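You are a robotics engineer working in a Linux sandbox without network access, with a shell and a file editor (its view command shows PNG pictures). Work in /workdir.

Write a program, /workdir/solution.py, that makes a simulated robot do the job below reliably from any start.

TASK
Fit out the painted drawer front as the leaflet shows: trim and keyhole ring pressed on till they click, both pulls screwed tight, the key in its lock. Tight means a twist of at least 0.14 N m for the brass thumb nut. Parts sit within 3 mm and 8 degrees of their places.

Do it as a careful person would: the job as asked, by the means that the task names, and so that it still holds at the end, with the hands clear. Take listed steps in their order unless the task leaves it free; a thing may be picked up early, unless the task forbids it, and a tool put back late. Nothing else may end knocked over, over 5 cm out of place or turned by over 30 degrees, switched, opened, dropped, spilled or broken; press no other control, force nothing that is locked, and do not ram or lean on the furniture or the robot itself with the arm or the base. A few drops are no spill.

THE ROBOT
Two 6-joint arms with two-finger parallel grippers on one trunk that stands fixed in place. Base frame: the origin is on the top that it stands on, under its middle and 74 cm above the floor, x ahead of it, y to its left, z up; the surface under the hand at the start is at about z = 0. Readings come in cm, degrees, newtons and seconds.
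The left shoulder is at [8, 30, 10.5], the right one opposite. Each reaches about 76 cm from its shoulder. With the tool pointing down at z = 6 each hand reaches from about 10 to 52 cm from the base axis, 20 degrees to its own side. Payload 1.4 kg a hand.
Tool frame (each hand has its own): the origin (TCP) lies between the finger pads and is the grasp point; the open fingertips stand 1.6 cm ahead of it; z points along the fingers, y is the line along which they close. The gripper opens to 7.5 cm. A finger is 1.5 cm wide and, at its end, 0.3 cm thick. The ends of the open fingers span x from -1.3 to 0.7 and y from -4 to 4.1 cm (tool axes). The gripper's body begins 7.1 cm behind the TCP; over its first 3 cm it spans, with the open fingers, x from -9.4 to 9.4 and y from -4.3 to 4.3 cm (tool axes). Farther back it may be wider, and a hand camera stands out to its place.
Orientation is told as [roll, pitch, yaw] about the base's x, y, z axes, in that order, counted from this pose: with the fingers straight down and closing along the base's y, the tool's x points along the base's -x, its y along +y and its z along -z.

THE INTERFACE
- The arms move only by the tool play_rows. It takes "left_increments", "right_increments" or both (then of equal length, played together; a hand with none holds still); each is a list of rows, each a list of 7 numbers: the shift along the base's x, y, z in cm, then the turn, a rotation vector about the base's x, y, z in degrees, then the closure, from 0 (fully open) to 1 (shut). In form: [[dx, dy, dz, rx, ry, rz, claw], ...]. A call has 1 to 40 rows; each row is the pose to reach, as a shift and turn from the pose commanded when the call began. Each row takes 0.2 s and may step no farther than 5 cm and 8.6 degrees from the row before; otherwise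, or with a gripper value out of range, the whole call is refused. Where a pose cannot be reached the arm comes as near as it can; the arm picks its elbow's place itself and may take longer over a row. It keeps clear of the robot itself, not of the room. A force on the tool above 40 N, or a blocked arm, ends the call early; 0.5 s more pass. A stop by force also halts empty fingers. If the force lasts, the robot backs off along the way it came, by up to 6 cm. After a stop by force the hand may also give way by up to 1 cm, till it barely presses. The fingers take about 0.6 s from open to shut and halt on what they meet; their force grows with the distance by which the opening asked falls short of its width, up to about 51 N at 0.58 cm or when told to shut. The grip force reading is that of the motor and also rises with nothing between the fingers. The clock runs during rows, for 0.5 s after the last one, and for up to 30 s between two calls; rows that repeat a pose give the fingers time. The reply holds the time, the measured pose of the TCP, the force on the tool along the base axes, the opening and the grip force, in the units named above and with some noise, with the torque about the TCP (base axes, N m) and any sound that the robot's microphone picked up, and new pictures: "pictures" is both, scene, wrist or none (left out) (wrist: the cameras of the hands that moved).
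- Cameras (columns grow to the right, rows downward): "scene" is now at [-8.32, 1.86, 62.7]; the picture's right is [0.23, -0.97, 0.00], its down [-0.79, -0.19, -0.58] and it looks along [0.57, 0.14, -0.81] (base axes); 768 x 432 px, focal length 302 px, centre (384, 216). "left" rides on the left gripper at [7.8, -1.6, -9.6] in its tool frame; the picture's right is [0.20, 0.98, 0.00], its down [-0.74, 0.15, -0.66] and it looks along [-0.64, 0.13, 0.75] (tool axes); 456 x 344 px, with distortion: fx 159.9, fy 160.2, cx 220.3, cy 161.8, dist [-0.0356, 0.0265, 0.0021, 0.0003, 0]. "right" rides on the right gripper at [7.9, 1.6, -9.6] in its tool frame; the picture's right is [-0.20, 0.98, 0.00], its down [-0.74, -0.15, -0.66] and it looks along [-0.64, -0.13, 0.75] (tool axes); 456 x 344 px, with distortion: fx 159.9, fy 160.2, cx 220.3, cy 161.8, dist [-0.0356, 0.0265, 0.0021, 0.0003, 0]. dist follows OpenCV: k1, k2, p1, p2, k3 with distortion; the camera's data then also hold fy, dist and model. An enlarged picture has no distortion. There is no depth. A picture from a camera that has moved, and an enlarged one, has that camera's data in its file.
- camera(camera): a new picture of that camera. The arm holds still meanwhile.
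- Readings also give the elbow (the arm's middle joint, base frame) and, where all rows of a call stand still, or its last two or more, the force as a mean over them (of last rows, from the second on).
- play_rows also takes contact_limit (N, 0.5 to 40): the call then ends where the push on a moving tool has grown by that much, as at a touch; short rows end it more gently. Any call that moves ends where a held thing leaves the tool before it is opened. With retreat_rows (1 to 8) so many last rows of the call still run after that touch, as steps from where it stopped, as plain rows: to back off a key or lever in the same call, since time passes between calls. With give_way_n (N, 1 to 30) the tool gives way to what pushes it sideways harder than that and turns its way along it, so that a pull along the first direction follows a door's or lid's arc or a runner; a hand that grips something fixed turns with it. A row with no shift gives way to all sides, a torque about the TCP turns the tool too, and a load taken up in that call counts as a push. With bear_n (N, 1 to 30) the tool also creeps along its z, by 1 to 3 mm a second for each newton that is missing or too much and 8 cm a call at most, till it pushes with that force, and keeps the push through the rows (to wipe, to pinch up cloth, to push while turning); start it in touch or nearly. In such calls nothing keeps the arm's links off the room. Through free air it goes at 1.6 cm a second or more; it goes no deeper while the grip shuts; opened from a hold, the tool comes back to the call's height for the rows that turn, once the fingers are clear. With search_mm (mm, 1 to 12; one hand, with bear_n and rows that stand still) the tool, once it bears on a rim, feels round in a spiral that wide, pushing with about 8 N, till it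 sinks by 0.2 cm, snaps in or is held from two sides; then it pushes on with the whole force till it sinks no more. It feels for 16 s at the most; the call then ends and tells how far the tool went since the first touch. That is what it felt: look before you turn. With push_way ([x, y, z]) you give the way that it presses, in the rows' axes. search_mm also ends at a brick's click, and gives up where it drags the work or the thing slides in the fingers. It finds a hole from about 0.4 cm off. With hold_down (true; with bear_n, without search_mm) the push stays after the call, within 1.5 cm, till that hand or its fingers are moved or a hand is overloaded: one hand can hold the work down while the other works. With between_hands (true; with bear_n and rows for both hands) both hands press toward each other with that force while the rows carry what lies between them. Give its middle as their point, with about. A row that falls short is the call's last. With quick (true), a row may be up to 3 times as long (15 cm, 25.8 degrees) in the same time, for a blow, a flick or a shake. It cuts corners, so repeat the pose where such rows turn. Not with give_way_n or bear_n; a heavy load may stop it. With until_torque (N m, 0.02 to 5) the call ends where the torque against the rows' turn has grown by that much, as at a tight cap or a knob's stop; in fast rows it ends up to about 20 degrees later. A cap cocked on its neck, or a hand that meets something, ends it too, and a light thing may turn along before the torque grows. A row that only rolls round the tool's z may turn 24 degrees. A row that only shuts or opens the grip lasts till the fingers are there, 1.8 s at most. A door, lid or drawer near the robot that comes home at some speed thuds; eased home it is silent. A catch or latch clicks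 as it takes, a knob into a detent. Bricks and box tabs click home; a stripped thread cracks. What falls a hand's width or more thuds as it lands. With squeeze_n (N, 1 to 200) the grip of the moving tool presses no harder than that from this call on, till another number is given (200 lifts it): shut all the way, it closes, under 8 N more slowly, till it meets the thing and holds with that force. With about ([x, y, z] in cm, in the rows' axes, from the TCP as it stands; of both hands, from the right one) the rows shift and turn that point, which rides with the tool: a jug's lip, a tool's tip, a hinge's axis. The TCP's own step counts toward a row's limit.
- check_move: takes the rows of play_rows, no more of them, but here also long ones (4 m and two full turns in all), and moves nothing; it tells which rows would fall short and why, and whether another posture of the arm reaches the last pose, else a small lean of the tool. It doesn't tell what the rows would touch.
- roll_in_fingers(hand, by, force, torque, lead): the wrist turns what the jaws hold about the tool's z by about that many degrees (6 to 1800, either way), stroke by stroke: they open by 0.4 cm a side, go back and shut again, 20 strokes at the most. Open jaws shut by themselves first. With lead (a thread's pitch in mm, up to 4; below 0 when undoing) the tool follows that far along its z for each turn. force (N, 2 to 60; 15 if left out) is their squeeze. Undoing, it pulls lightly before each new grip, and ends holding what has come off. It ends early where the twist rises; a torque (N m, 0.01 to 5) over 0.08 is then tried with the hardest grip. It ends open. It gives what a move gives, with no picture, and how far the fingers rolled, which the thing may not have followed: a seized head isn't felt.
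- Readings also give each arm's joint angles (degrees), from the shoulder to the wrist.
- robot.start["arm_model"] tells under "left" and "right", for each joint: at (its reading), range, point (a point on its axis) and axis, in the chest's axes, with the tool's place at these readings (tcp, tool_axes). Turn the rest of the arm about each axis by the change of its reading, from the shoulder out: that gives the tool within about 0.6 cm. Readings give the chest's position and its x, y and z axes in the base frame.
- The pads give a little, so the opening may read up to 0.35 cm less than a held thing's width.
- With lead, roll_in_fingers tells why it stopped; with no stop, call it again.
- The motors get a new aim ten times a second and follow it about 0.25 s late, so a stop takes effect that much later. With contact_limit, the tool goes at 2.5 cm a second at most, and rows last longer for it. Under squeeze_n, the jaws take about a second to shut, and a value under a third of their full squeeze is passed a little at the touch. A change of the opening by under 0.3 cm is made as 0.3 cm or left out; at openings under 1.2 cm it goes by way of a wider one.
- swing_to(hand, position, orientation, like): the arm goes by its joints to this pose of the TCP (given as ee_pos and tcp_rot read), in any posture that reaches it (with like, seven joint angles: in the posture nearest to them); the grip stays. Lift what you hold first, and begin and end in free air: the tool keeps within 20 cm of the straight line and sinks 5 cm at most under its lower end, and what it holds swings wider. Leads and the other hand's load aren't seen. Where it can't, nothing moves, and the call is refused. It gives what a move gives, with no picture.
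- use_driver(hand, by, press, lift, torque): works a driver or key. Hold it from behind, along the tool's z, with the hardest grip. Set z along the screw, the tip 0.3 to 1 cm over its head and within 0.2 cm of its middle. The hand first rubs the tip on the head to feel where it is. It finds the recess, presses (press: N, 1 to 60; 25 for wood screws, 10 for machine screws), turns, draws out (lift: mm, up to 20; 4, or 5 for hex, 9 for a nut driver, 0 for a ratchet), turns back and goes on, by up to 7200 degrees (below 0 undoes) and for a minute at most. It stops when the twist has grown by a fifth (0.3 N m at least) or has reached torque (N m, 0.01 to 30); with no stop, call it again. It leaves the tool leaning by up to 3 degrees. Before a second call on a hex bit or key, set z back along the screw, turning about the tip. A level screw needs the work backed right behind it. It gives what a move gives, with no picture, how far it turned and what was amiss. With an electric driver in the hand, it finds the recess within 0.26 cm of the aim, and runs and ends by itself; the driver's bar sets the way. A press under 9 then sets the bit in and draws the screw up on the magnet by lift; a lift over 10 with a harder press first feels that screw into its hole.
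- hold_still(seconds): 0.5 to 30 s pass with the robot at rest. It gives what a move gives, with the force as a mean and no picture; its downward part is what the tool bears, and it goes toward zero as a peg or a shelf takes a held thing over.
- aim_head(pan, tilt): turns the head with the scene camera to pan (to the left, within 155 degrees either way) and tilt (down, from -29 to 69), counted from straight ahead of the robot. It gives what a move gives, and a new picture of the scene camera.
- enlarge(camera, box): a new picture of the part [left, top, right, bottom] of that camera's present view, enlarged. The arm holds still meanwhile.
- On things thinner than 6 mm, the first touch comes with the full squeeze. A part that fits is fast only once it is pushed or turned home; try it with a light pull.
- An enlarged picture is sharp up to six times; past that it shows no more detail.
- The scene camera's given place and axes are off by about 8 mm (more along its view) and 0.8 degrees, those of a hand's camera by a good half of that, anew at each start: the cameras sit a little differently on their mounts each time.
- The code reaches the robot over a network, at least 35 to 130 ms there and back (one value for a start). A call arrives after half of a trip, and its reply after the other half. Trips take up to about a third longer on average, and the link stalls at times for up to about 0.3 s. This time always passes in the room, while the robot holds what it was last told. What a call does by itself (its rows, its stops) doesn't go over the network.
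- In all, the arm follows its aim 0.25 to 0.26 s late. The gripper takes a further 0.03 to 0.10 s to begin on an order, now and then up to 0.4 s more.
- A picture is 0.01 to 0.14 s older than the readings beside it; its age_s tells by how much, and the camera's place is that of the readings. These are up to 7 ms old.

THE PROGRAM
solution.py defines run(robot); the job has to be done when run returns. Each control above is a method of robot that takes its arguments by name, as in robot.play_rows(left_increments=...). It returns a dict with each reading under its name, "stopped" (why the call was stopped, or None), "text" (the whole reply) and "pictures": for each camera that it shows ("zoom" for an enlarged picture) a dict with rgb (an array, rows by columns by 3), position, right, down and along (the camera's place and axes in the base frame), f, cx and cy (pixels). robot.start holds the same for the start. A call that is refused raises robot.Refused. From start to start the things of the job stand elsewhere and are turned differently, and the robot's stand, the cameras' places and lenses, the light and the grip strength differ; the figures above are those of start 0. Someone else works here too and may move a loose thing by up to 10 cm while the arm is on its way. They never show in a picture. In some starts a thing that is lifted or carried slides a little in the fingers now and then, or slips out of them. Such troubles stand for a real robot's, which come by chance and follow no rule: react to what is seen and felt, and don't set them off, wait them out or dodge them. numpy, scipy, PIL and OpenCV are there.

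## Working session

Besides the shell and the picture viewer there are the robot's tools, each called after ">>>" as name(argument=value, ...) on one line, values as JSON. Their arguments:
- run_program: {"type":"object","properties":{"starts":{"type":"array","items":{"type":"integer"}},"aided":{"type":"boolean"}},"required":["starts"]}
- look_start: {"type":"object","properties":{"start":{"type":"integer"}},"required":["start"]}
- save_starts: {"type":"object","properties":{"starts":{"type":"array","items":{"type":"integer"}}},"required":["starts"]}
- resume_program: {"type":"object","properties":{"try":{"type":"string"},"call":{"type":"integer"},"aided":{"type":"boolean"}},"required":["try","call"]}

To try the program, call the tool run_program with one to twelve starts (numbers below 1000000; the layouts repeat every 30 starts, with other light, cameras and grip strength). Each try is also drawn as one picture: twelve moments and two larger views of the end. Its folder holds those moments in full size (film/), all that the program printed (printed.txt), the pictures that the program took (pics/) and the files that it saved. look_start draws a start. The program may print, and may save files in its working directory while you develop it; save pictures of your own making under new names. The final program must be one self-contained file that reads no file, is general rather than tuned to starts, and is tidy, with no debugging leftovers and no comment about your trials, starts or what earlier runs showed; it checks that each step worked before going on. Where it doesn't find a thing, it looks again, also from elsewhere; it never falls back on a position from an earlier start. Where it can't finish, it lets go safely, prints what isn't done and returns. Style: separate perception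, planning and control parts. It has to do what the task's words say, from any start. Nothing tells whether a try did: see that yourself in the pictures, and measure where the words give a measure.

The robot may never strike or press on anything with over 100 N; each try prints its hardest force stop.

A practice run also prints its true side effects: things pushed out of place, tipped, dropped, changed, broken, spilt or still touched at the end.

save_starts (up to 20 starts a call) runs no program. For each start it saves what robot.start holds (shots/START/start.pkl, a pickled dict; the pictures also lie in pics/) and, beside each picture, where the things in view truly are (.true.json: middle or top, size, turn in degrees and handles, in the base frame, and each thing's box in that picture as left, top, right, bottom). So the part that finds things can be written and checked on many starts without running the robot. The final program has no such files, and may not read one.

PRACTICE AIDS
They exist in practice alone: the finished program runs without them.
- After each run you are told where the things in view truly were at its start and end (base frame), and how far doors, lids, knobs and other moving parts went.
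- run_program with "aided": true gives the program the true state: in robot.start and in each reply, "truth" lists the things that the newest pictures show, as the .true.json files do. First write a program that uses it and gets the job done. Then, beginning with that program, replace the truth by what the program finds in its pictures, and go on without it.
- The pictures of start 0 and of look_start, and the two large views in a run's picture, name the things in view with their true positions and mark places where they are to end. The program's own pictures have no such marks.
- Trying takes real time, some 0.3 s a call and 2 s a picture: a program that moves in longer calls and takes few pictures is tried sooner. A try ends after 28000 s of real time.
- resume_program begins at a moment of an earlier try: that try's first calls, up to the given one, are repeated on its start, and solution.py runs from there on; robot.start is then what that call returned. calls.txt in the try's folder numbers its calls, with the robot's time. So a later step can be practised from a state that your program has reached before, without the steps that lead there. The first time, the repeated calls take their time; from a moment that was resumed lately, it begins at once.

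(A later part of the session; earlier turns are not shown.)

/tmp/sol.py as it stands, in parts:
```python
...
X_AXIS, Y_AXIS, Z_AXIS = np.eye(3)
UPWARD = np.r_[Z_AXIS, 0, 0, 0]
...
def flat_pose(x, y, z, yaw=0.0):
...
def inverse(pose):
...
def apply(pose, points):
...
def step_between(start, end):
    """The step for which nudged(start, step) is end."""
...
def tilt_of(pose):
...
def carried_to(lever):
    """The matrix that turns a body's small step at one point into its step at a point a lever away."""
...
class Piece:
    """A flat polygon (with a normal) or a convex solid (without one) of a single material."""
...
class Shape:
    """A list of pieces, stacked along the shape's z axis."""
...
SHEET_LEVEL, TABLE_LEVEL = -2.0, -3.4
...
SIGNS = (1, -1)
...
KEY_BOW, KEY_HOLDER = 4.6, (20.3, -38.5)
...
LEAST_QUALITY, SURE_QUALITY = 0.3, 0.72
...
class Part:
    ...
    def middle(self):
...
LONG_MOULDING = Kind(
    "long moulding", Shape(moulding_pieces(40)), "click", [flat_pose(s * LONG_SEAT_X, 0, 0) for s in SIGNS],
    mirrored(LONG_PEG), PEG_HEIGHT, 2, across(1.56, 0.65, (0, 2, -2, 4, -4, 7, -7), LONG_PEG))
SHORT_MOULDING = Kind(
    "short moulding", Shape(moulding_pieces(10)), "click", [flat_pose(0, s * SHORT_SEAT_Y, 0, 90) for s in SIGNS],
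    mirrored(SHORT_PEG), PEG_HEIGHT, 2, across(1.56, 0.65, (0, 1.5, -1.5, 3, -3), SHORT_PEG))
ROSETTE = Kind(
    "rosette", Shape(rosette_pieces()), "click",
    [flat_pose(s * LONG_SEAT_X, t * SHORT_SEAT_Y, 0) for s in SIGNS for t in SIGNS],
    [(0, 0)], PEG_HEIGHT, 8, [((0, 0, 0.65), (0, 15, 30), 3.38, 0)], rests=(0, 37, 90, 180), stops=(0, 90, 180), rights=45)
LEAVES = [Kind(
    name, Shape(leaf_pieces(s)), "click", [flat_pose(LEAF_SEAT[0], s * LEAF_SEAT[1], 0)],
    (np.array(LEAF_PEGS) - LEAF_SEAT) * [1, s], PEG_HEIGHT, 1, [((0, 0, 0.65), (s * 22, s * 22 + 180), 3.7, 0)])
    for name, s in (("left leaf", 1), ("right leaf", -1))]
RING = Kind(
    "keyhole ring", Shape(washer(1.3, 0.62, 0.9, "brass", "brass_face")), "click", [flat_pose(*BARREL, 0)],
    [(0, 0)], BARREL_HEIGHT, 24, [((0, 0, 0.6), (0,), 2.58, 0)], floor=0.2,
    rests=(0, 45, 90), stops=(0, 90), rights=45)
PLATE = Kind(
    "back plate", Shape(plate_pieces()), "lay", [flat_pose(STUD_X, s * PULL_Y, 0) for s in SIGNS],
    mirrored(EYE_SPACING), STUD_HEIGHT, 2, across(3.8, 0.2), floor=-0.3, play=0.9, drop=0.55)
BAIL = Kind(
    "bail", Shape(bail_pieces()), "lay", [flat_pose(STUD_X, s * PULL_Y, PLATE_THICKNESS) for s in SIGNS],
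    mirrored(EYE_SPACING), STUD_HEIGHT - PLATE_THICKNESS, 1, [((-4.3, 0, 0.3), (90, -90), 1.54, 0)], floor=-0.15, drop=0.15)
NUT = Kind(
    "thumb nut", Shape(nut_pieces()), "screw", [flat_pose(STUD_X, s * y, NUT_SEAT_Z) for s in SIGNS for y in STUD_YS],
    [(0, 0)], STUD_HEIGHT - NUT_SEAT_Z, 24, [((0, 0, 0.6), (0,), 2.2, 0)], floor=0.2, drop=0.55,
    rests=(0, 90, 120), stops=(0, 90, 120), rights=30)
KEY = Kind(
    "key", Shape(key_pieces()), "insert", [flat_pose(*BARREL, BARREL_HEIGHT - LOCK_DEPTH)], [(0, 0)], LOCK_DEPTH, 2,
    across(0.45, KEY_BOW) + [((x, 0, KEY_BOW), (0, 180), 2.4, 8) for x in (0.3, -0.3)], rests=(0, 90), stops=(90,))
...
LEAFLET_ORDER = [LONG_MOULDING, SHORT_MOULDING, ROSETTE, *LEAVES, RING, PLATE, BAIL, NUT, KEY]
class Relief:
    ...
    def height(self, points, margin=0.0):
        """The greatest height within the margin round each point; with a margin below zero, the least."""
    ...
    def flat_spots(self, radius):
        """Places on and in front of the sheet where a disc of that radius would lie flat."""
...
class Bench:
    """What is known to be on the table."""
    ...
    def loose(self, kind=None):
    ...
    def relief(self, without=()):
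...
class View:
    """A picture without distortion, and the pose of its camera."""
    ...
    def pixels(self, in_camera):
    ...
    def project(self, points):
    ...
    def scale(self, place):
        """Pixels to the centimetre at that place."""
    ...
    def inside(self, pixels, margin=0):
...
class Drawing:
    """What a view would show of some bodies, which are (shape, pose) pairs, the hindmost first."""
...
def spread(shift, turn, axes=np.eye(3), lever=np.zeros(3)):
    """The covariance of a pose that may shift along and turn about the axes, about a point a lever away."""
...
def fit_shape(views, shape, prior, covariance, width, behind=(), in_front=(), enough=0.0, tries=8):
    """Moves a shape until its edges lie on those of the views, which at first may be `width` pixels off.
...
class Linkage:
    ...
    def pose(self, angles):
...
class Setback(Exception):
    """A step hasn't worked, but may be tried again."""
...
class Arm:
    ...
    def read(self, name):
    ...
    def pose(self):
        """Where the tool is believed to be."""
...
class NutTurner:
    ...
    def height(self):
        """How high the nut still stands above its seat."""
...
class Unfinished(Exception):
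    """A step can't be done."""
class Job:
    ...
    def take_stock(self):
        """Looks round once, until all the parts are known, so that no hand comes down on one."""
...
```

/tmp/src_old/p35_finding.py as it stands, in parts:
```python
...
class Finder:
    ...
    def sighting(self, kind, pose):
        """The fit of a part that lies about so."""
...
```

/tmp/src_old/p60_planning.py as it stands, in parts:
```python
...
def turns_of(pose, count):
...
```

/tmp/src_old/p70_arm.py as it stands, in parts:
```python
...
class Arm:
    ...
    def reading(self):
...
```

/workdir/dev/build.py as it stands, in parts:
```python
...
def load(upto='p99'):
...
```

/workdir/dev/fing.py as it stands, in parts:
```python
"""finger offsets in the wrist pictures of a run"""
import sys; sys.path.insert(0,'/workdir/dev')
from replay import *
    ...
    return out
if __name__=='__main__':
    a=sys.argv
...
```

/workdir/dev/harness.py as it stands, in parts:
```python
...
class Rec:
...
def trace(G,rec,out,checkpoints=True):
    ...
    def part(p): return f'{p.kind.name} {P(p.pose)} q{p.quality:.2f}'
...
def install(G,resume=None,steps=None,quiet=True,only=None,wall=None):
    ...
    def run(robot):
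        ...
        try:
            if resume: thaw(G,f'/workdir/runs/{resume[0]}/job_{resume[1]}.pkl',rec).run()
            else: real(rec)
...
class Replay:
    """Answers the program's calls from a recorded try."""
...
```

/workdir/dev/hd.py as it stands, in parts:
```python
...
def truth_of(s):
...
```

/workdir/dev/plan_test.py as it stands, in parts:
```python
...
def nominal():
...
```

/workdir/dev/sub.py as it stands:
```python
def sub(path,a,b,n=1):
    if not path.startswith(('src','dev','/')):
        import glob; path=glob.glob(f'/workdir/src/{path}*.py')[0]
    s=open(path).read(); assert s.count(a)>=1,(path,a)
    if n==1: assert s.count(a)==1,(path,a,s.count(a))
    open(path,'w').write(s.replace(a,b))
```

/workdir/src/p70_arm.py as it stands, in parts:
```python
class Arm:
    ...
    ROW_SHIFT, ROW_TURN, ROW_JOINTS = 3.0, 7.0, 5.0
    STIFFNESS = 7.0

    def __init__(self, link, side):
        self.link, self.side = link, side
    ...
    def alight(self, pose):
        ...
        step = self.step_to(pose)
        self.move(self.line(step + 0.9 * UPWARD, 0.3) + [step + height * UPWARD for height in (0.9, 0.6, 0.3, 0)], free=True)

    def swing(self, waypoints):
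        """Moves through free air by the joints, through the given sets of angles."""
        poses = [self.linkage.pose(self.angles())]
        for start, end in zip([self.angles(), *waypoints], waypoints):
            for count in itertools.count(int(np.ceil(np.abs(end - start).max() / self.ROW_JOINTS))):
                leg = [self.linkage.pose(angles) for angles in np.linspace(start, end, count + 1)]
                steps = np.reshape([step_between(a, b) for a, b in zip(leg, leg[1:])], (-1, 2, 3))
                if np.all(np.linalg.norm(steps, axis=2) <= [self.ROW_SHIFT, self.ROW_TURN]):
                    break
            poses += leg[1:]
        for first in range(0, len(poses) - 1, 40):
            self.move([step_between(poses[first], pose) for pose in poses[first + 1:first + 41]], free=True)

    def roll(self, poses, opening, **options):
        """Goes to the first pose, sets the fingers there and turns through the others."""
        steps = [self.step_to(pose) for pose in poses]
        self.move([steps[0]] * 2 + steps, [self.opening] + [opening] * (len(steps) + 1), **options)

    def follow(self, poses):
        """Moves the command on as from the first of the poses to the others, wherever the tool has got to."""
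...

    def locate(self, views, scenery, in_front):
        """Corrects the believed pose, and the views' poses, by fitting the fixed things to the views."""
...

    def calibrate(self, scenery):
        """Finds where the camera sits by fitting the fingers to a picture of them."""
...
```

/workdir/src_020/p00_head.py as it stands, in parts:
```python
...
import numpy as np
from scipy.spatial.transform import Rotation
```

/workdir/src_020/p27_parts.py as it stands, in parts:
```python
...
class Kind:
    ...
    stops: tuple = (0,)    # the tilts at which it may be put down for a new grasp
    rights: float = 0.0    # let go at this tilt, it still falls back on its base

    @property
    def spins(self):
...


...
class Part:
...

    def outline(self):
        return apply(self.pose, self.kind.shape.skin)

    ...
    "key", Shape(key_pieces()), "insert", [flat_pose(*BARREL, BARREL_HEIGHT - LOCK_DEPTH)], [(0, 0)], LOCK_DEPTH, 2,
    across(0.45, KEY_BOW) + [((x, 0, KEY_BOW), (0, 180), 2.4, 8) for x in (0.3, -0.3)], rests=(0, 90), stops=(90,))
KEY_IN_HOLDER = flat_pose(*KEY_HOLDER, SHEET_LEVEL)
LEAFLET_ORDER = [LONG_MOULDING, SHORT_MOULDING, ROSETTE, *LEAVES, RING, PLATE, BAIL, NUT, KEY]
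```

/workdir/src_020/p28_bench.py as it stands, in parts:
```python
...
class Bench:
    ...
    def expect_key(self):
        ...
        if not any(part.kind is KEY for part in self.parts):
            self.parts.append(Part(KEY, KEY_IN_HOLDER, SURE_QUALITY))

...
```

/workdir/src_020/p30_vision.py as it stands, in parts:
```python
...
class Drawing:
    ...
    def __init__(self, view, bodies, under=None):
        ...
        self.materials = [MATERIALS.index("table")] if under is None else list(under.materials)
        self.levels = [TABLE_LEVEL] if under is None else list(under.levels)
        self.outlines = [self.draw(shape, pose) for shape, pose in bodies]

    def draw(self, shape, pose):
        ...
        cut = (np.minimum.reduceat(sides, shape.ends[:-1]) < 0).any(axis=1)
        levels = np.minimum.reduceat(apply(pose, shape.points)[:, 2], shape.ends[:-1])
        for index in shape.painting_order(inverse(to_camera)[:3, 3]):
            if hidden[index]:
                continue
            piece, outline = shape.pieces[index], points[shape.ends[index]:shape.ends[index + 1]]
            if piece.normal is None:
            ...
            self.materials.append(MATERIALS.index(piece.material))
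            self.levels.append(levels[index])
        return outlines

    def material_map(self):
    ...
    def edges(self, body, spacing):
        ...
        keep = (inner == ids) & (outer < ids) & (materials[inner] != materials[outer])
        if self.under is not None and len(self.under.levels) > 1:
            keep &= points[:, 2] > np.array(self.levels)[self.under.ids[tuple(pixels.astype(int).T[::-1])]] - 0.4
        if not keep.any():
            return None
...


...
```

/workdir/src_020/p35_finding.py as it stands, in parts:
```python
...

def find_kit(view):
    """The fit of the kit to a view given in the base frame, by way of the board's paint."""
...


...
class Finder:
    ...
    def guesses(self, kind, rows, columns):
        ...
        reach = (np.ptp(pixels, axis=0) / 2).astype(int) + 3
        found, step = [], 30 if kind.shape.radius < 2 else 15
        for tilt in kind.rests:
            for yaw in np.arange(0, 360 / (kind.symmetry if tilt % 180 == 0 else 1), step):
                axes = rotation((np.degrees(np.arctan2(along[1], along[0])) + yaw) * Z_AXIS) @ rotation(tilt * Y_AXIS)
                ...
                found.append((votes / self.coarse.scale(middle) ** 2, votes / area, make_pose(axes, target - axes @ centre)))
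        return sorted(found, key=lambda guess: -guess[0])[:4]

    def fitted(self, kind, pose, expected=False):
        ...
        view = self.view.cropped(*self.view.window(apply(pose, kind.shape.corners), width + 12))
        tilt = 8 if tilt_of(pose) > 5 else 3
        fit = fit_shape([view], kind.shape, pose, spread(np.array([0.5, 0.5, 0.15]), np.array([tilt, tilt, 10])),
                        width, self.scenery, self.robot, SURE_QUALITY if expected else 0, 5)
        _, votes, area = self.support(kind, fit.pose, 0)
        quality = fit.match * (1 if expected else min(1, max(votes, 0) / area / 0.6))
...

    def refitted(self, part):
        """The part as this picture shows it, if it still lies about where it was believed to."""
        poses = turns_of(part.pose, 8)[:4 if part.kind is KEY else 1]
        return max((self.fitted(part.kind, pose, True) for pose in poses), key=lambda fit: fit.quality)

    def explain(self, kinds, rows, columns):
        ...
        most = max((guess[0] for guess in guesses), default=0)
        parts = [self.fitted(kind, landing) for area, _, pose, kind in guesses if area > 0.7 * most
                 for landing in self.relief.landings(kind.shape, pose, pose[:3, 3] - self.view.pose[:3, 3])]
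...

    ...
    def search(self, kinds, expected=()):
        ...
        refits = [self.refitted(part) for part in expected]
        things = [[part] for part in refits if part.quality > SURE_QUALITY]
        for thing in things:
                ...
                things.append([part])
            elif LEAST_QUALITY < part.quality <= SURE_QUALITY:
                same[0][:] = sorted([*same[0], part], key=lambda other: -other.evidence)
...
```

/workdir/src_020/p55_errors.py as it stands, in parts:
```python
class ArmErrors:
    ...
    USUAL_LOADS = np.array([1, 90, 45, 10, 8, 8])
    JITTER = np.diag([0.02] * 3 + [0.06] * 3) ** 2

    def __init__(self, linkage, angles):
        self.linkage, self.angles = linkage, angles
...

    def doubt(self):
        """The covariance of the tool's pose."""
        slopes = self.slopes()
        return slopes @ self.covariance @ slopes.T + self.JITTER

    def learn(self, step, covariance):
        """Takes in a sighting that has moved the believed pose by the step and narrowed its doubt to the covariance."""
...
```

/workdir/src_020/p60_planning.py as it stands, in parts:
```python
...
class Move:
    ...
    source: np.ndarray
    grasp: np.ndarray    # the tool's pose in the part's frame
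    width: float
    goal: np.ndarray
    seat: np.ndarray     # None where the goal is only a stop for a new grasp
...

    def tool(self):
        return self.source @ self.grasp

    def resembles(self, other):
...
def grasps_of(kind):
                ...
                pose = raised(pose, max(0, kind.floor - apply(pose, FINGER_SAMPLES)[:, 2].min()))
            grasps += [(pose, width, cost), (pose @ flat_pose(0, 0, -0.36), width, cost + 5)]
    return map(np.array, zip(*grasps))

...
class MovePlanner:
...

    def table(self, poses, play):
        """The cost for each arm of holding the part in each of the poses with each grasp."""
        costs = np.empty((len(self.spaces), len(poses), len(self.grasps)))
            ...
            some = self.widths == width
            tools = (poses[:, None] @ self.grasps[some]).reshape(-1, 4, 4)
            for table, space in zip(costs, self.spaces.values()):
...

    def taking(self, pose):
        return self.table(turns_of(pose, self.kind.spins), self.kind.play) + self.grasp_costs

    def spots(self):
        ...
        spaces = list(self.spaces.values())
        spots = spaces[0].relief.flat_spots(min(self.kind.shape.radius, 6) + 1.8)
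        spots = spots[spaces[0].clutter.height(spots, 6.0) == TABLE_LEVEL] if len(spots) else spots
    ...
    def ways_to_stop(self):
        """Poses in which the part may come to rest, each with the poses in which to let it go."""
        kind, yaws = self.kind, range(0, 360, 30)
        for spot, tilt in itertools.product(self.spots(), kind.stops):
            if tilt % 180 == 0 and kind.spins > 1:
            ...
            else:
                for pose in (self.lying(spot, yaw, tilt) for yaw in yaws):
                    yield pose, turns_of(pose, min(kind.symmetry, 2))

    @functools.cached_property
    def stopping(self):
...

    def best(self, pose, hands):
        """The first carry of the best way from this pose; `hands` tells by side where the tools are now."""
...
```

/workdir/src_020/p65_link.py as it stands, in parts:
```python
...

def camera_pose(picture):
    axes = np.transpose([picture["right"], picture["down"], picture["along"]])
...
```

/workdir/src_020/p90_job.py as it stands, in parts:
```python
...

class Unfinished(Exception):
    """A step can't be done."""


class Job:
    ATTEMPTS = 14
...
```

View /workdir/pics/o.png

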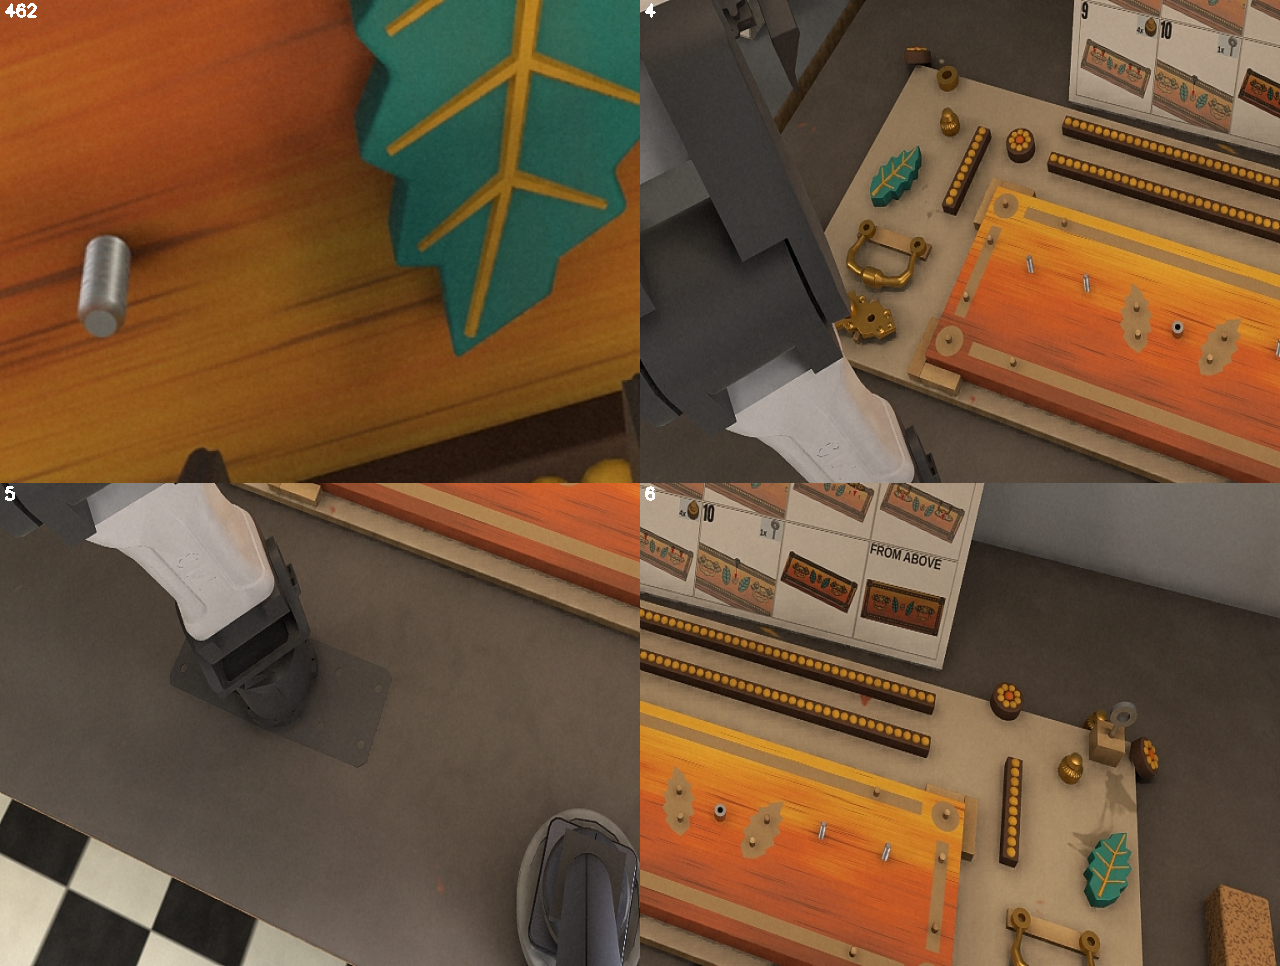

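```bash
cd /workdir/dev; cat > stock_test.py <<'E'
"""records the surveys of take_stock in recorded runs (needs the code of that run) -> /tmp/surveys/*.pkl"""
import sys,os; sys.path.insert(0,'/workdir/dev')
from hd import *
import harness, sol
G=vars(sol); os.makedirs('/workdir/pics/surveys',exist_ok=True)
def record(name,until=10**9):
    folder='/workdir/runs/'+name.replace('_','_start'); r=harness.Replay(folder,0,until); _s=sol.survey
    def survey(bench,view,robot,doubted=()):
        d=dict(rgb=cv2.imencode('.png',view.rgb)[1],f=view.focal,c=view.centre,pose=view.pose,robot=[([(p.points,p.material,p.normal,p.level,p.weight) for p in s.pieces],T) for s,T in robot],
               parts=[(p.kind.name,p.pose,p.quality,p.seat is not None,p in doubted) for p in bench.parts],leaflet=[(p.points,p.material,p.normal,p.level,p.weight) for p in bench.leaflet])
        pickle.dump(d,open(f'/workdir/pics/surveys/{name}_{r.n}.pkl','wb')); return _s(bench,view,robot,doubted)
    sol.survey=survey; sol.print=lambda *a:None
    try: Job(r).take_stock()
    except harness.Done: pass
    sol.survey=_s
def load_survey(key):
    d=pickle.load(open(f'/workdir/pics/surveys/{key}.pkl','rb')); K={k.name:k for k in LEAFLET_ORDER}
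    v=View(cv2.imdecode(d['rgb'],1),d['f'],d['c'],d['pose']); robot=[(Shape([Piece(*p) for p in ps]),T) for ps,T in d['robot']]
    b=Bench(); b.leaflet=[Piece(*p) for p in d['leaflet']]; b.parts=[]; doubted=[]
    for n,T,q,seated,dbt in d['parts']:
        k=K[n]; b.parts.append(Part(k,T,q,seat=min(k.seats,key=lambda s:np.linalg.norm(s[:3,3]-T[:3,3])) if seated else None))
        if dbt: doubted.append(b.parts[-1])
    return b,v,robot,doubted
if __name__=='__main__':
    for n in sys.argv[1:]: record(n)
E
cp ../src/p70_arm.py /tmp/p70_new.py; cp ../src_020/p70_arm.py ../src/p70_arm.py; time python3 stock_test.py 020_0 020_1 020_2 020_4 020_5 020_11 020_12 020_14 020_16 020_17; cp /tmp/p70_new.py ../src/p70_arm.py; ls ../pics/surveys | tr '\n' ' '
cat > t.py <<'E'
from stock_test import *
_r=Bench.revise
def rev(s,things,out):
    for t in things:
        if t[0].kind.shape.radius<2: print(t[0].middle(),' | '.join(f'{p.kind.name[:8]} t{tilt_of(p.pose):.0f} q{p.quality:.2f} e{p.evidence:.2f}' for p in t[:5]))
    _r(s,things,out)
Bench.revise=rev
for k in ('020_16_7','020_16_16'): print(k); survey(*load_survey(k))
E
python3 t.py
```

```text
020_0_7.pkl 020_11_16.pkl 020_11_22.pkl 020_11_28.pkl 020_11_7.pkl 020_12_9.pkl 020_14_18.pkl 020_14_24.pkl 020_14_30.pkl 020_14_9.pkl 020_16_16.pkl 020_16_22.pkl 020_16_28.pkl 020_16_7.pkl 020_17_105.pkl 020_17_18.pkl 020_17_24.pkl 020_17_30.pkl 020_17_36.pkl 020_17_46.pkl 020_17_52.pkl 020_17_58.pkl 020_17_64.pkl 020_17_71.pkl 020_17_77.pkl 020_17_85.pkl 020_17_9.pkl 020_17_93.pkl 020_17_99.pkl 020_1_18.pkl 020_1_24.pkl 020_1_30.pkl 020_1_9.pkl 020_2_16.pkl 020_2_22.pkl 020_2_28.pkl 020_2_7.pkl 020_4_18.pkl 020_4_24.pkl 020_4_30.pkl 020_4_9.pkl 020_5_21.pkl 020_5_27.pkl 020_5_33.pkl 020_5_39.pkl 020_5_49.pkl 020_5_55.pkl 020_5_61.pkl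 020_5_9.pkl 020_16_7
[ 22.25 -27.91  -1.27] rosette t0 q0.83 e4.86 | rosette t0 q0.81 e4.70 | rosette t36 q0.32 e0.89
[15.43 24.12 -1.27] rosette t0 q0.85 e4.89 | rosette t0 q0.83 e4.71 | rosette t27 q0.51 e1.52 | keyhole  t91 q0.54 e1.42 | keyhole  t44 q0.54 e1.37
[ 20.23 -42.65  -1.11] rosette t35 q0.82 e4.69 | rosette t34 q0.80 e4.52 | rosette t35 q0.81 e4.49
[ 16.86 -34.96  -0.87] thumb nu t1 q0.88 e3.79 | thumb nu t91 q0.85 e3.37 | thumb nu t122 q0.83 e3.25 | thumb nu t120 q0.79 e2.66 | keyhole  t47 q0.72 e2.16
[23.34 42.36 -1.83] rosette t40 q0.67 e2.03 | rosette t33 q0.63 e1.90 | rosette t37 q0.62 e1.66
[15.44 33.62 -0.86] thumb nu t0 q0.92 e3.59 | thumb nu t122 q0.83 e2.91 | thumb nu t86 q0.85 e2.85 | thumb nu t118 q0.82 e2.57 | keyhole  t86 q0.63 e1.57
[-7.42 30.56 -1.13] thumb nu t123 q0.54 e1.41 | thumb nu t90 q0.51 e1.20 | thumb nu t90 q0.50 e1.17 | keyhole  t44 q0.48 e1.16 | thumb nu t1 q0.49 e1.14
[ 1.94 -7.26  1.22] keyhole  t50 q0.52 e0.61 | keyhole  t46 q0.34 e0.41 | keyhole  t46 q0.32 e0.37
020_16_16
[15.33 33.4  -0.78] thumb nu t0 q0.88 e4.52
[20.57 36.79 -1.08] thumb nu t123 q0.78 e2.71 | thumb nu t125 q0.79 e2.69 | keyhole  t88 q0.67 e1.95 | thumb nu t98 q0.66 e1.89 | keyhole  t92 q0.67 e1.78
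[23.3  42.26 -1.83] rosette t40 q0.66 e1.98 | rosette t39 q0.63 e1.82 | rosette t32 q0.57 e1.52 | rosette t35 q0.50 e1.14
real	1m26.976s
user	1m30.352s
sys	0m0.639s
```

```bash
cd /workdir/dev; cat > find_test.py <<'E'
"""runs the finder on recorded surveys with an empty bench and compares with the truth"""
from stock_test import *
from plan_test import nominal
WORDS={'long':LONG_MOULDING,'short':SHORT_MOULDING,'rosette':ROSETTE,'left carved':LEAVES[0],'right carved':LEAVES[1],'ring':RING,'plate':PLATE,'bail':BAIL,'nut':NUT}
def truths(s):
    k,th=truth_of(s); T=[]
    for t in th:
        kind=next((v for w,v in WORDS.items() if w in t['name']),None); c=np.array(t['centre'])-k
        if kind and abs(c[1])<55 and not any(kind is a and np.linalg.norm(c-b)<1 for a,b,_ in T): T.append((kind,c,t['tilt']))
    return T,[(p.kind,p.middle(),0) for p in nominal() if p.kind is not KEY]
def test(key,detail=False):
    b,v,robot,_=load_survey(key); b.parts=[p for p in b.parts if p.kind is KEY]; t=time.process_time(); survey(b,v,robot); t=time.process_time()-t
    T,N=truths(int(key.split('_')[1])); hidden=Drawing(v,robot).ids>0; out=[]; good=[]
    for p in b.loose():
        if p.kind is KEY: continue
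        m=[x for x in T+N if x[0] is p.kind and np.linalg.norm((x[1]-p.middle())[:2])<1.3]
        d=f'{p.kind.name.split()[-1][:5]}({p.middle()[0]:.0f},{p.middle()[1]:.0f})t{tilt_of(p.pose):.0f}q{p.quality:.2f}'
        if not m: out.append('?'+d)
        elif abs(m[0][2]-tilt_of(p.pose))>20: out.append(f'tilt{m[0][2]}:'+d)
        else: good.append(p.quality)
    for kind,c,tilt in T+[n for n in N if sum(x[0] is n[0] for x in T)<len(n[0].seats) and not any(x[0] is n[0] and np.linalg.norm(x[1]-n[1])<4 for x in T)]:
        px=v.project(c)
        if v.inside(px,25 if kind.shape.radius<2 else 100) and not hidden[int(px[1]),int(px[0])] and v.scale(c)>(9 if kind.shape.radius<9 else 1e9) and not any(p.kind is kind and np.linalg.norm((c-p.middle())[:2])<1.3 for p in b.loose()):
            out.append(f"{'MISS' if any(c is x[1] for x in T) else 'miss'}:{kind.name.split()[-1][:5]}({c[0]:.0f},{c[1]:.0f})")
    print(key,f'{t:.0f}s ok{len(good)}',*out,flush=True)
if __name__=='__main__':
    keys=sys.argv[1:] or sorted((os.path.basename(f)[:-4] for f in glob.glob('/workdir/pics/surveys/*.pkl')),key=lambda k:[int(x) for x in k.split('_')])
    from multiprocessing import Pool
    cv2.setNumThreads(1)
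    import io,contextlib
    def run(k):
        s=io.StringIO()
        with contextlib.redirect_stdout(s): test(k)
        return s.getvalue()
    print(''.join(Pool(2).map(run,keys,1)),end='')
E
time OMP_NUM_THREADS=1 OPENBLAS_NUM_THREADS=1 python3 find_test.py
```

```text
020_0_7 4s ok17 tilt90:nut(-1,44)t124q0.85 ?roset(23,-27)t42q0.62 miss:roset(19,25) miss:nut(15,39) miss:roset(19,-25) miss:roset(20,-32)
020_1_9 4s ok15 ?nut(16,-35)t1q0.86 ?roset(22,-34)t1q0.84 MISS:bail(-1,34) miss:nut(15,34) miss:nut(15,39) miss:nut(15,-34)
020_1_18 2s ok4 MISS:roset(19,25) miss:nut(15,34) miss:nut(15,39)
020_1_24 3s ok3 ?nut(20,38)t125q0.83 ?ring(-3,35)t87q0.38 ?nut(-7,39)t118q0.39 miss:nut(15,34) miss:nut(15,39) miss:ring(20,38)
020_1_30 1s ok7 miss:nut(15,34) miss:nut(15,39)
020_2_7 4s ok15 ?nut(17,-40)t1q0.87 tilt90:nut(15,44)t123q0.82 ?roset(24,-32)t30q0.80 miss:nut(15,34) miss:nut(15,39) miss:roset(20,-32) miss:nut(15,-39)
020_2_16 2s ok4 miss:nut(15,34) miss:nut(15,39)
020_2_22 2s ok7 miss:nut(15,34) miss:nut(15,39)
020_2_28 2s ok6 MISS:roset(19,25) MISS:nut(14,26)
020_4_9 4s ok15 MISS:leaf(8,38)
020_4_18 2s ok4 MISS:roset(19,25) miss:nut(15,39)
020_4_24 3s ok4 ?nut(20,39)t124q0.80 ?nut(-7,39)t117q0.44 miss:nut(15,39) miss:ring(20,38)
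020_4_30 2s ok8 miss:nut(15,39)
020_5_9 4s ok15 ?nut(24,-38)t1q0.55 miss:nut(15,34) miss:nut(15,39) miss:nut(15,-34)
020_5_21 2s ok3 ?nut(20,38)t116q0.84 ?ring(20,18)t52q0.58 miss:nut(15,34) miss:nut(15,39) miss:ring(20,38)
020_5_27 2s ok9 ?mould(20,-14)t1q0.44 ?nut(24,-38)t1q0.44 miss:nut(15,34) miss:nut(15,39)
020_5_33 2s ok8 ?mould(19,15)t2q0.95 miss:nut(15,34) miss:nut(15,39)
020_5_39 2s ok5 ?mould(19,-6)t1q0.86 ?mould(15,5)t1q0.51 ?plate(21,-33)t1q0.32 miss:nut(15,34) miss:nut(15,39)
020_5_49 2s ok4 miss:nut(15,-34)
020_5_55 3s ok3 ?ring(-3,-35)t90q0.39 ?nut(-7,-39)t114q0.36 miss:nut(15,-34)
020_5_61 1s ok6 miss:nut(15,-34)
020_11_7 4s ok15 ?nut(17,-37)t126q0.88 ?nut(16,-42)t1q0.85 MISS:bail(-1,34) miss:roset(19,25) miss:nut(15,34) miss:nut(15,39) miss:nut(15,-34) miss:nut(15,-39)
020_11_16 2s ok5 miss:roset(19,25) miss:nut(15,34) miss:nut(15,39)
020_11_22 3s ok5 ?nut(-7,39)t119q0.40 miss:nut(15,34) miss:nut(15,39)
020_11_28 2s ok8 miss:nut(15,34) miss:nut(15,39)
020_12_9 5s ok16 ?nut(25,-27)t92q0.92 ?nut(15,-35)t1q0.90 tilt120:nut(2,47)t94q0.61 miss:nut(15,34) miss:roset(19,-25) miss:nut(15,-34) miss:nut(15,-39)
020_14_9 4s ok16 ?nut(22,-27)t1q0.92 ?nut(19,-44)t93q0.72 miss:nut(15,34) miss:nut(15,39) miss:nut(15,-34) miss:nut(15,-39)
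020_14_18 2s ok3 ?nut(20,25)t83q0.38 miss:nut(15,34) miss:nut(15,39)
020_14_24 2s ok4 ?ring(18,44)t45q0.62 MISS:nut(19,45) miss:nut(15,34) miss:nut(15,39) miss:ring(20,38)
020_14_30 2s ok6 ?nut(-12,40)t1q0.85 tilt90:nut(19,44)t120q0.59
020_16_7 4s ok13 ?nut(17,-35)t1q0.88 ?roset(22,-28)t0q0.83 ?nut(-7,31)t123q0.54 ?ring(2,-7)t50q0.52 MISS:plate(-7,34) MISS:nut(-1,46) miss:roset(19,25) miss:roset(20,32) miss:nut(15,39) miss:roset(19,-25) miss:roset(20,-32) miss:nut(15,-34) miss:nut(15,-39) miss:ring(20,38)
020_16_16 2s ok2 miss:roset(19,25) miss:roset(20,32) miss:nut(15,39) miss:ring(20,38)
020_16_22 2s ok5 ?ring(21,37)t1q0.93 miss:roset(19,25) miss:roset(20,32) miss:nut(15,39) miss:ring(20,38)
020_16_28 2s ok6 ?ring(21,37)t0q0.96 ?roset(24,43)t176q0.64 miss:roset(20,32) miss:nut(15,39) miss:ring(20,38)
020_17_9 4s ok14 ?nut(20,-45)t93q0.93 ?nut(15,-35)t1q0.89 ?roset(23,-31)t43q0.64 miss:nut(15,34) miss:nut(15,39) miss:roset(20,-32) miss:nut(15,-34) miss:nut(15,-39)
020_17_18 2s ok3 MISS:nut(23,44) MISS:nut(11,33) miss:nut(15,34) miss:nut(15,39)
020_17_24 3s ok4 MISS:nut(23,44) miss:nut(15,34) miss:nut(15,39)
020_17_30 2s ok6 ?nut(-7,30)t118q0.51 ?plate(-7,36)t3q0.30 MISS:plate(-7,34) MISS:roset(22,32) miss:nut(15,34) miss:nut(15,39)
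020_17_36 3s ok6 tilt90:nut(23,44)t119q0.89 miss:nut(15,34) miss:nut(15,39)
020_17_46 2s ok1 ?nut(15,-35)t0q0.91 ?nut(20,-45)t90q0.69 ?roset(23,-31)t42q0.58 miss:roset(20,-32) miss:nut(15,-34) miss:nut(15,-39)
020_17_52 3s ok4 ?nut(14,-35)t120q0.84 ?roset(23,-31)t37q0.75 ?nut(11,30)t120q0.70 ?mould(15,2)t4q0.63 ?nut(20,-45)t89q0.48 ?nut(20,37)t118q0.46 ?ring(19,6)t40q0.44 ?roset(13,28)t168q0.44 miss:nut(15,-34) miss:nut(15,-39)
020_17_58 3s ok5 ?mould(15,-14)t0q0.82 ?ring(9,29)t88q0.71 ?roset(25,-30)t174q0.64 ?nut(14,-35)t119q0.69 ?leaf(8,39)t1q0.38
020_17_64 3s ok1 ?nut(20,-45)t93q0.90 ?nut(15,-35)t1q0.87 ?mould(15,5)t1q0.76 ?mould(21,-7)t3q0.77 ?roset(23,-31)t34q0.70 ?mould(15,-15)t2q0.62 tilt90:nut(22,43)t122q0.52 ?mould(19,17)t2q0.43 miss:roset(20,-32) miss:nut(15,-34) miss:nut(15,-39)
020_17_71 2s ok4 miss:nut(15,34) miss:nut(15,39)
020_17_77 3s ok6 ?mould(15,5)t3q0.79 ?mould(15,-15)t3q0.42 ?mould(20,6)t4q0.37 MISS:roset(19,-25) miss:nut(15,34) miss:nut(15,39)
020_17_85 2s ok1 ?plate(18,16)t16q0.87 ?roset(27,37)t1q0.61 ?nut(9,29)t119q0.57 ?ring(14,29)t1q0.49 ?nut(-3,30)t120q0.44
020_17_93 2s ok1 ?nut(14,-35)t0q0.94 ?mould(15,-7)t1q0.91 ?mould(15,-15)t2q0.90 ?roset(23,-31)t40q0.64 ?nut(19,-45)t91q0.42 miss:roset(20,-32) miss:nut(15,-34) miss:nut(15,-39)
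020_17_99 2s ok4 ?roset(23,-31)t38q0.56 ?mould(15,-9)t2q0.51 ?ring(2,-7)t45q0.35
020_17_105 2s ok3 ?ring(14,-35)t93q0.53 ?mould(7,-50)t1q0.32
real	1m5.172s
user	2m8.014s
sys	0m0.176s
```

```bash
cd /workdir/dev; python3 - <<'E'
from sub import sub
# exact occlusion by flat faces
sub('p30','''        self.levels = [TABLE_LEVEL] if under is None else list(under.levels)
''','''        self.levels = [TABLE_LEVEL] if under is None else list(under.levels)
        self.planes = [np.r_[Z_AXIS, -np.inf]] if under is None else list(under.planes)
''')
sub('p30','''        levels = np.minimum.reduceat(apply(pose, shape.points)[:, 2], shape.ends[:-1])
''','''        levels = np.minimum.reduceat(apply(pose, shape.points)[:, 2], shape.ends[:-1])
        normals = shape.normals @ pose[:3, :3].T
        fronts = np.where(normals.any(axis=1, keepdims=True), np.c_[normals, (normals * apply(pose, shape.middles)).sum(axis=1)],
                          np.c_[np.tile(Z_AXIS, (len(levels), 1)), levels])
''')
sub('p30','''            self.levels.append(levels[index])
''','''            self.levels.append(levels[index])
            self.planes.append(fronts[index])
''')
sub('p30','''        if self.under is not None and len(self.under.levels) > 1:
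            keep &= points[:, 2] > np.array(self.levels)[self.under.ids[tuple(pixels.astype(int).T[::-1])]] - 0.4
''','''        if self.under is not None:
            planes = np.array(self.planes)[self.under.ids[tuple(pixels.astype(int).T[::-1])]]
            keep &= (points * planes[:, :3]).sum(axis=1) > planes[:, 3] - 0.4
''')
sub('p35','''        found, step = [], 30 if kind.shape.radius < 2 else 15
        for tilt in kind.rests:
''','''        best, step = [], 30 if kind.shape.radius < 2 else 15
        for tilt in kind.rests:
            found = []
''')
sub('p35','''        return sorted(found, key=lambda guess: -guess[0])[:4]
''','''            best += sorted(found, key=lambda guess: -guess[0])[:2 if tilt % 180 else 1 if kind.spins > 1 else 4]
        return best
''')
sub('p35','''if area > 0.7 * most''','''if area > 0.55 * most''')
s=open('find_test.py').read()
s=s.replace("    return T,[(p.kind,p.middle(),0) for p in nominal() if p.kind is not KEY]","""    for kind,x,y,t in EXTRA.get(s,[]): T.append((kind,np.array([x,y,-1.]),t))
    return T,[(p.kind,p.middle(),0) for p in nominal() if p.kind is not KEY and not(p.kind is RING and s==16)]""")
s=s.replace("def truths","""N_,R_=NUT,ROSETTE
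EXTRA={0:[(R_,23,-27,42)],1:[(N_,16,-35,0),(R_,22,-34,0)],2:[(N_,17,-40,0),(R_,24,-32,30)],5:[(N_,24,-38,0)],11:[(N_,17,-37,120),(N_,16,-42,0)],12:[(N_,25,-27,90),(N_,15,-35,0)],
 14:[(N_,22,-27,0),(N_,19,-44,90),(N_,-12,40,0)],16:[(N_,17,-35,0),(R_,22,-28,0),(RING,21,37,0)],17:[(N_,20,-45,90),(N_,14.6,-35,0),(R_,23,-31,40)]}
def truths""")
s=s.replace("T+[n for n in N if sum(x[0] is n[0] for x in T)<len(n[0].seats) and not any(x[0] is n[0] and np.linalg.norm(x[1]-n[1])<4 for x in T)]","T+[n for n in N if n[0] is RING and not any(x[0] is RING for x in T)]")
s=s.replace("b.parts=[p for p in b.parts if p.kind is KEY];","b.parts=[p for p in b.parts if p.kind is KEY or p.kind.shape.radius>2 and p.quality>.6];")
s=s.replace("    print(key,f'{t:.0f}s ok{len(good)}',*out,flush=True)","    if out: print(key[4:],f'{t:.0f}s ok{len(good)}',*out,flush=True)")
open('find_test.py','w').write(s)
E
time OMP_NUM_THREADS=1 OPENBLAS_NUM_THREADS=1 python3 find_test.py
```

```text
0_7 5s ok18 tilt90:nut(-1,44)t124q0.85
1_9 5s ok17 MISS:bail(-1,34)
1_18 2s ok12 ?nut(19,25)t97q0.48 MISS:roset(19,25)
1_24 2s ok11 ?nut(-7,39)t123q0.38
2_7 5s ok17 tilt90:nut(15,44)t123q0.82
2_28 2s ok14 ?ring(-8,25)t95q0.33
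4_9 4s ok15 MISS:leaf(8,38)
4_18 2s ok11 MISS:roset(19,25)
4_24 4s ok12 ?nut(-7,39)t89q0.42
5_27 2s ok12 ?mould(21,-33)t4q0.57
5_49 1s ok10 MISS:nut(24,-38)
5_55 3s ok9 ?ring(-15,-40)t54q0.37 ?nut(-7,-39)t121q0.35 MISS:nut(24,-38)
5_61 2s ok12 ?roset(4,-54)t179q0.34 MISS:nut(24,-38)
11_7 4s ok17 MISS:bail(-1,34)
11_22 3s ok12 ?nut(-7,38)t85q0.42
14_24 1s ok12 ?ring(18,44)t45q0.62 MISS:nut(19,45) miss:ring(20,38)
14_30 1s ok12 ?ring(18,44)t95q0.56
16_7 5s ok16 ?nut(-7,31)t124q0.52 MISS:plate(-7,34) MISS:nut(-1,46)
16_28 1s ok13 ?roset(24,43)t176q0.62
17_18 2s ok10 tilt90:nut(22,45)t116q0.84 MISS:nut(11,33)
17_24 3s ok12 ?nut(-8,39)t129q0.36
17_30 2s ok12 ?nut(24,33)t90q0.57 MISS:plate(-7,34) MISS:roset(22,32)
17_52 3s ok12 ?ring(19,-44)t89q0.82 tilt90:nut(23,45)t1q0.57 ?roset(24,38)t1q0.61
17_58 2s ok12 ?roset(25,-30)t174q0.65
17_77 3s ok13 ?nut(-7,35)t124q0.31
17_85 1s ok11 ?nut(8,28)t0q0.44
17_99 1s ok10 tilt40:roset(24,-31)t174q0.51 ?ring(2,-7)t44q0.31
17_105 1s ok10 ?roset(3,-50)t92q0.41
real	1m0.025s
user	1m58.404s
sys	0m0.197s
```

```bash
cd /workdir/dev; python3 - <<'E'
from sub import sub
# ---- head, parts
sub('p00','from scipy.spatial.transform import Rotation\n','from scipy.optimize import linear_sum_assignment\nfrom scipy.spatial.transform import Rotation\n')
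sub('p27','''    rights: float = 0.0    # let go at this tilt, it still falls back on its base
''','''    rights: float = 0.0    # let go at this tilt, it still falls back on its base
    bites: tuple = ((0, 0), (-0.36, 5))    # (how much farther the fingers may reach than the pinch says, cost)
''')
sub('p27','''    def outline(self):''','''    def is_sure(self):
        """A tilted part looks much alike at other tilts, so it takes a better match to be sure of it."""
        return self.quality > (SURE_QUALITY if tilt_of(self.pose) < 15 else 0.9)

    def outline(self):''')
sub('p27','''for x in (0.3, -0.3)], rests=(0, 90), stops=(90,))
KEY_IN_HOLDER = flat_pose(*KEY_HOLDER, SHEET_LEVEL)''','''for x in (0.3, -0.3)],
    rests=(0, 90), stops=(90,), bites=((0.7, 0), (0, 5), (-0.36, 8)))
KEY_IN_HOLDER = flat_pose(*KEY_HOLDER, SHEET_LEVEL)''')
sub('p28','Part(KEY, KEY_IN_HOLDER, SURE_QUALITY)','Part(KEY, KEY_IN_HOLDER, 1.0)')
# ---- finding
sub('p35','''        tilt = 8 if tilt_of(pose) > 5 else 3
        fit = fit_shape([view], kind.shape, pose, spread(np.array([0.5, 0.5, 0.15]), np.array([tilt, tilt, 10])),
                        width, self.scenery, self.robot, SURE_QUALITY if expected else 0, 5)
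''','''        shift, tilt = (0.1, 1) if in_holder(kind, pose) else (0.5, 8 if tilt_of(pose) > 5 else 3)
        fit = fit_shape([view], kind.shape, pose, spread(np.array([shift, shift, 0.15]), np.array([tilt, tilt, 10])),
                        width, self.scenery, self.robot, SURE_QUALITY if expected else 0, 5)
''')
sub('p35','''        poses = turns_of(part.pose, 8)[:4 if part.kind is KEY else 1]
''','''        poses = turns_of(KEY_IN_HOLDER, 8)[:4] if in_holder(part.kind, part.pose) else [part.pose]
''')
sub('p35','''def find_kit(view):''','''def in_holder(kind, pose):
    return kind is KEY and np.linalg.norm(pose[:3, 3] - KEY_IN_HOLDER[:3, 3]) < 1


def find_kit(view):''')
sub('p35','for part in refits if part.quality > SURE_QUALITY]','for part in refits if part.is_sure()]')
sub('p35','elif LEAST_QUALITY < part.quality <= SURE_QUALITY:','elif part.quality > LEAST_QUALITY and not part.is_sure():')
# ---- planning
sub('p60','''    grasp: np.ndarray    # the tool's pose in the part's frame
''','''    grasp: np.ndarray    # the tool's pose in the part's frame
    aside: float         # the open fingers come down this far off it, to keep clear of what is beside the part
''')
sub('p60','''    def tool(self):
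        return self.source @ self.grasp
''','''    def tool(self):
        return self.source @ self.grasp @ flat_pose(0, self.aside, 0)
''')
sub('p60','''            grasps += [(pose, width, cost), (pose @ flat_pose(0, 0, -0.36), width, cost + 5)]
''','''            grasps += [(pose @ flat_pose(0, 0, bite), width, cost + price) for bite, price in kind.bites]
''')
sub('p60','''    def table(self, poses, play):
        """The cost for each arm of holding the part in each of the poses with each grasp."""''','''    def table(self, poses, play, aside=0.0):
        """The cost for each arm of holding the part in each of the poses with each grasp."""''')
sub('p60','''(poses[:, None] @ self.grasps[some]).reshape(-1, 4, 4)''','''(poses[:, None] @ self.grasps[some] @ flat_pose(0, aside, 0)).reshape(-1, 4, 4)''')
sub('p60','''    def taking(self, pose):
        return self.table(turns_of(pose, self.kind.spins), self.kind.play) + self.grasp_costs
''','''    def taking(self, pose, aside=0.0):
        return self.table(turns_of(pose, self.kind.spins), self.kind.play, aside) + self.grasp_costs + 3 * bool(aside)
''')
sub('p60','''flat_spots(min(self.kind.shape.radius, 6) + 1.8)''','''flat_spots(min(self.kind.shape.radius, 2) + 1.8)''')
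sub('p60','''                for pose in (self.lying(spot, yaw, tilt) for yaw in yaws):
                    yield pose, turns_of(pose, min(kind.symmetry, 2))
''','''                for pose in (self.lying(spot, yaw, tilt) for yaw in yaws):
                    if np.ptp(relief.height(apply(pose, kind.shape.skin), 0.6)) < 0.05:
                        yield pose, turns_of(pose, min(kind.symmetry, 2))
''')
sub('p60','''        kind, yaws = self.kind, range(0, 360, 30)
''','''        kind, yaws, relief = self.kind, range(0, 360, 30), next(iter(self.spaces.values())).relief
''')
s=open('/workdir/src/p60_planning.py').read()
i=s.index('    def best(self, pose, hands):')
s=s[:i]+'''    def detours(self, pose, others):
        """For each goal, how much longer the ways of this part and of the others of its kind then become."""
        ways = np.linalg.norm(np.array([pose, *others])[:, None, :3, 3] - self.goals[::self.kind.symmetry, :3, 3], axis=2)
        rests = [np.delete(ways[1:], seat, axis=1) for seat in range(ways.shape[1])]
        totals = ways[0] + [rest[linear_sum_assignment(rest)].sum() for rest in rests]
        return np.repeat(totals - totals.min(), self.kind.symmetry)

    def best(self, pose, others, hands):
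        """The first carry of the best way from this pose.

        `others` are the poses of the other loose parts of the kind; `hands` tells by side where the tools are now.
        """
        spun, asides = turns_of(pose, self.kind.spins), [0.0]
        taking = self.taking(pose)
        if taking.min() > self.DIRECT_ENOUGH / 3:
            asides += [s * (self.kind.play / 2 - 0.22) for s in SIGNS]
            taking = np.hstack([taking, *(self.taking(pose, aside) for aside in asides[1:])])
        sources = np.tile(spun, (len(asides), 1, 1))
        for costs, side in zip(taking, self.spaces):
            changes = sources[:, None] @ self.grasps - hands[side]
            ways = np.linalg.norm(changes[..., :2, 3], axis=2)
            costs += 0.25 * np.linalg.norm(changes[..., :3, :3], axis=(2, 3)) + 0.02 * ways + 0.4 * np.minimum(ways, 2.5)
        swing = np.linalg.norm((self.goals - pose)[:, :3, 1], axis=1) * max(self.kind.shape.radius - 5, 0)
        goals, leaving = self.goals, self.seating + (0.5 * swing + 0.08 * self.detours(pose, others))[:, None]
        if (taking.min(axis=1) + leaving.min(axis=1)).min() > self.DIRECT_ENOUGH:
            goals, leaving = np.vstack([goals, self.stopping[0]]), np.hstack([leaving, self.stopping[1]])
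        totals = taking.min(axis=1) + leaving.min(axis=1)
        arm, grasp = np.unravel_index(totals.argmin(), totals.shape)
        source, goal = taking[arm, :, grasp].argmin(), leaving[arm, :, grasp].argmin()
        return Move(list(self.spaces)[arm], sources[source], self.grasps[grasp], asides[source // len(spun)], self.widths[grasp],
                    goals[goal], self.seats[goal] if goal < len(self.seats) else None, totals.min())
'''
open('/workdir/src/p60_planning.py','w').write(s)
# ---- errors, link, arm
sub('p55','''    def learn(self, step, covariance):''','''    def loosen(self):
        """Gives up much of what has been learnt, after a sighting that doesn't agree with it."""
        self.covariance = self.covariance + self.LOOSENING

    def learn(self, step, covariance):''')
sub('p55','''    JITTER = np.diag([0.02] * 3 + [0.06] * 3) ** 2
''','''    JITTER = np.diag([0.02] * 3 + [0.06] * 3) ** 2
    LOOSENING = np.diag([0.6, 0.6, 0.3] + [0] * 3 + [0.5] * 6 + [0] * 12) ** 2
''')
sub('p55','''    def doubt(self):
        """The covariance of the tool's pose."""
        slopes = self.slopes()
        return slopes @ self.covariance @ slopes.T + self.JITTER
''','''    def doubt(self, loosened=False):
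        """The covariance of the tool's pose."""
        slopes = self.slopes()
        return slopes @ (self.covariance + loosened * self.LOOSENING) @ slopes.T + self.JITTER
''')
sub('p65','''def camera_pose(picture):''','''class Unfinished(Exception):
    """A step can't be done."""


def camera_pose(picture):''')
sub('p90','''class Unfinished(Exception):
    """A step can't be done."""


''','')
s=open('/workdir/src/p70_arm.py').read()
i=s.index('    def locate(self'); j=s.index('    def calibrate(self')
s=s[:i]+'''    def sighting(self, views, scenery, in_front, doubt, tries):
        """The fit of the fixed things to the views, for a tool whose believed pose has that doubt."""
        carry = carried_to(-self.pose()[:3, 3])
        width = 2.5 * max(view.focal for view in views) * (np.sqrt(np.trace(doubt[:3, :3])) / 18 + 0.002)
        return fit_shape(views, scenery, np.eye(4), carry @ doubt @ carry.T, width, in_front=in_front, enough=0.72, tries=tries)

    def locate(self, views, scenery, in_front):
        """Corrects the believed pose, and the views' poses, by fitting the fixed things to the views."""
        believed, doubt = self.pose(), self.errors.doubt()
        fit = self.sighting(views, scenery, in_front, doubt, 1)
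        if fit.match < (0.72 if np.trace(doubt[:3, :3]) > 0.25 ** 2 else 0.55):
            wider = self.sighting(views, scenery, in_front, self.errors.doubt(loosened=True), 8)
            if wider.match > max(fit.match + 0.06, 0.5):
                self.errors.loosen()
                fit = wider
        if fit.match < 0.4:
            return False
        back = carried_to(believed[:3, 3])
        self.errors.learn(step_between(believed, inverse(fit.pose) @ believed), back @ fit.covariance @ back.T)
        for view in views:
            view.pose = inverse(fit.pose) @ view.pose
        return True

'''+s[j:]
open('/workdir/src/p70_arm.py','w').write(s)
sub('p70','''        self.move(self.line(step + 0.9 * UPWARD, 0.3) + [step + height * UPWARD for height in (0.9, 0.6, 0.3, 0)], free=True)
''','''        self.move(self.line(step + 0.9 * UPWARD, 0.3) + [step + height * UPWARD for height in (0.9, 0.6, 0.3, 0)], free=True)
        if self.held_up(pose):
            self.relieve()

    def held_up(self, pose):
        """Tells whether something keeps the tool above the pose to which it has just been sent, and notes the strain."""
        lack = self.step_to(pose)[:3]
        if lack[2] < -self.DEAD_BAND:
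            self.aim = self.reading[:3, 3] + lack
        return lack[2] < -self.DEAD_BAND

    def descend(self, pose):
        """Brings the open fingers down round a thing; where they meet an edge, they feel their way past it."""
        self.shift(self.step_to(pose), 0.2, free=True)
        if self.held_up(pose):
            self.wriggle(0.1)
            if self.held_up(pose):
                raise Setback("the fingers have come down on something")
        elif np.linalg.norm(self.step_to(pose)[:3]) > 0.15:
            self.shift(self.step_to(pose), 0.2, free=True)
''')
sub('p70','''    STIFFNESS = 7.0
''','''    STIFFNESS = 7.0
    DEAD_BAND = 0.7    # friction alone keeps the tool no farther from its command
''')
E
cat > t.py <<'E'
from plan_test import *
print(np.abs(np.linalg.inv(carried_to(np.array([1,2,3.])))-carried_to(-np.array([1,2,3.]))).max())
E
python3 t.py
```

```text
0.0
```

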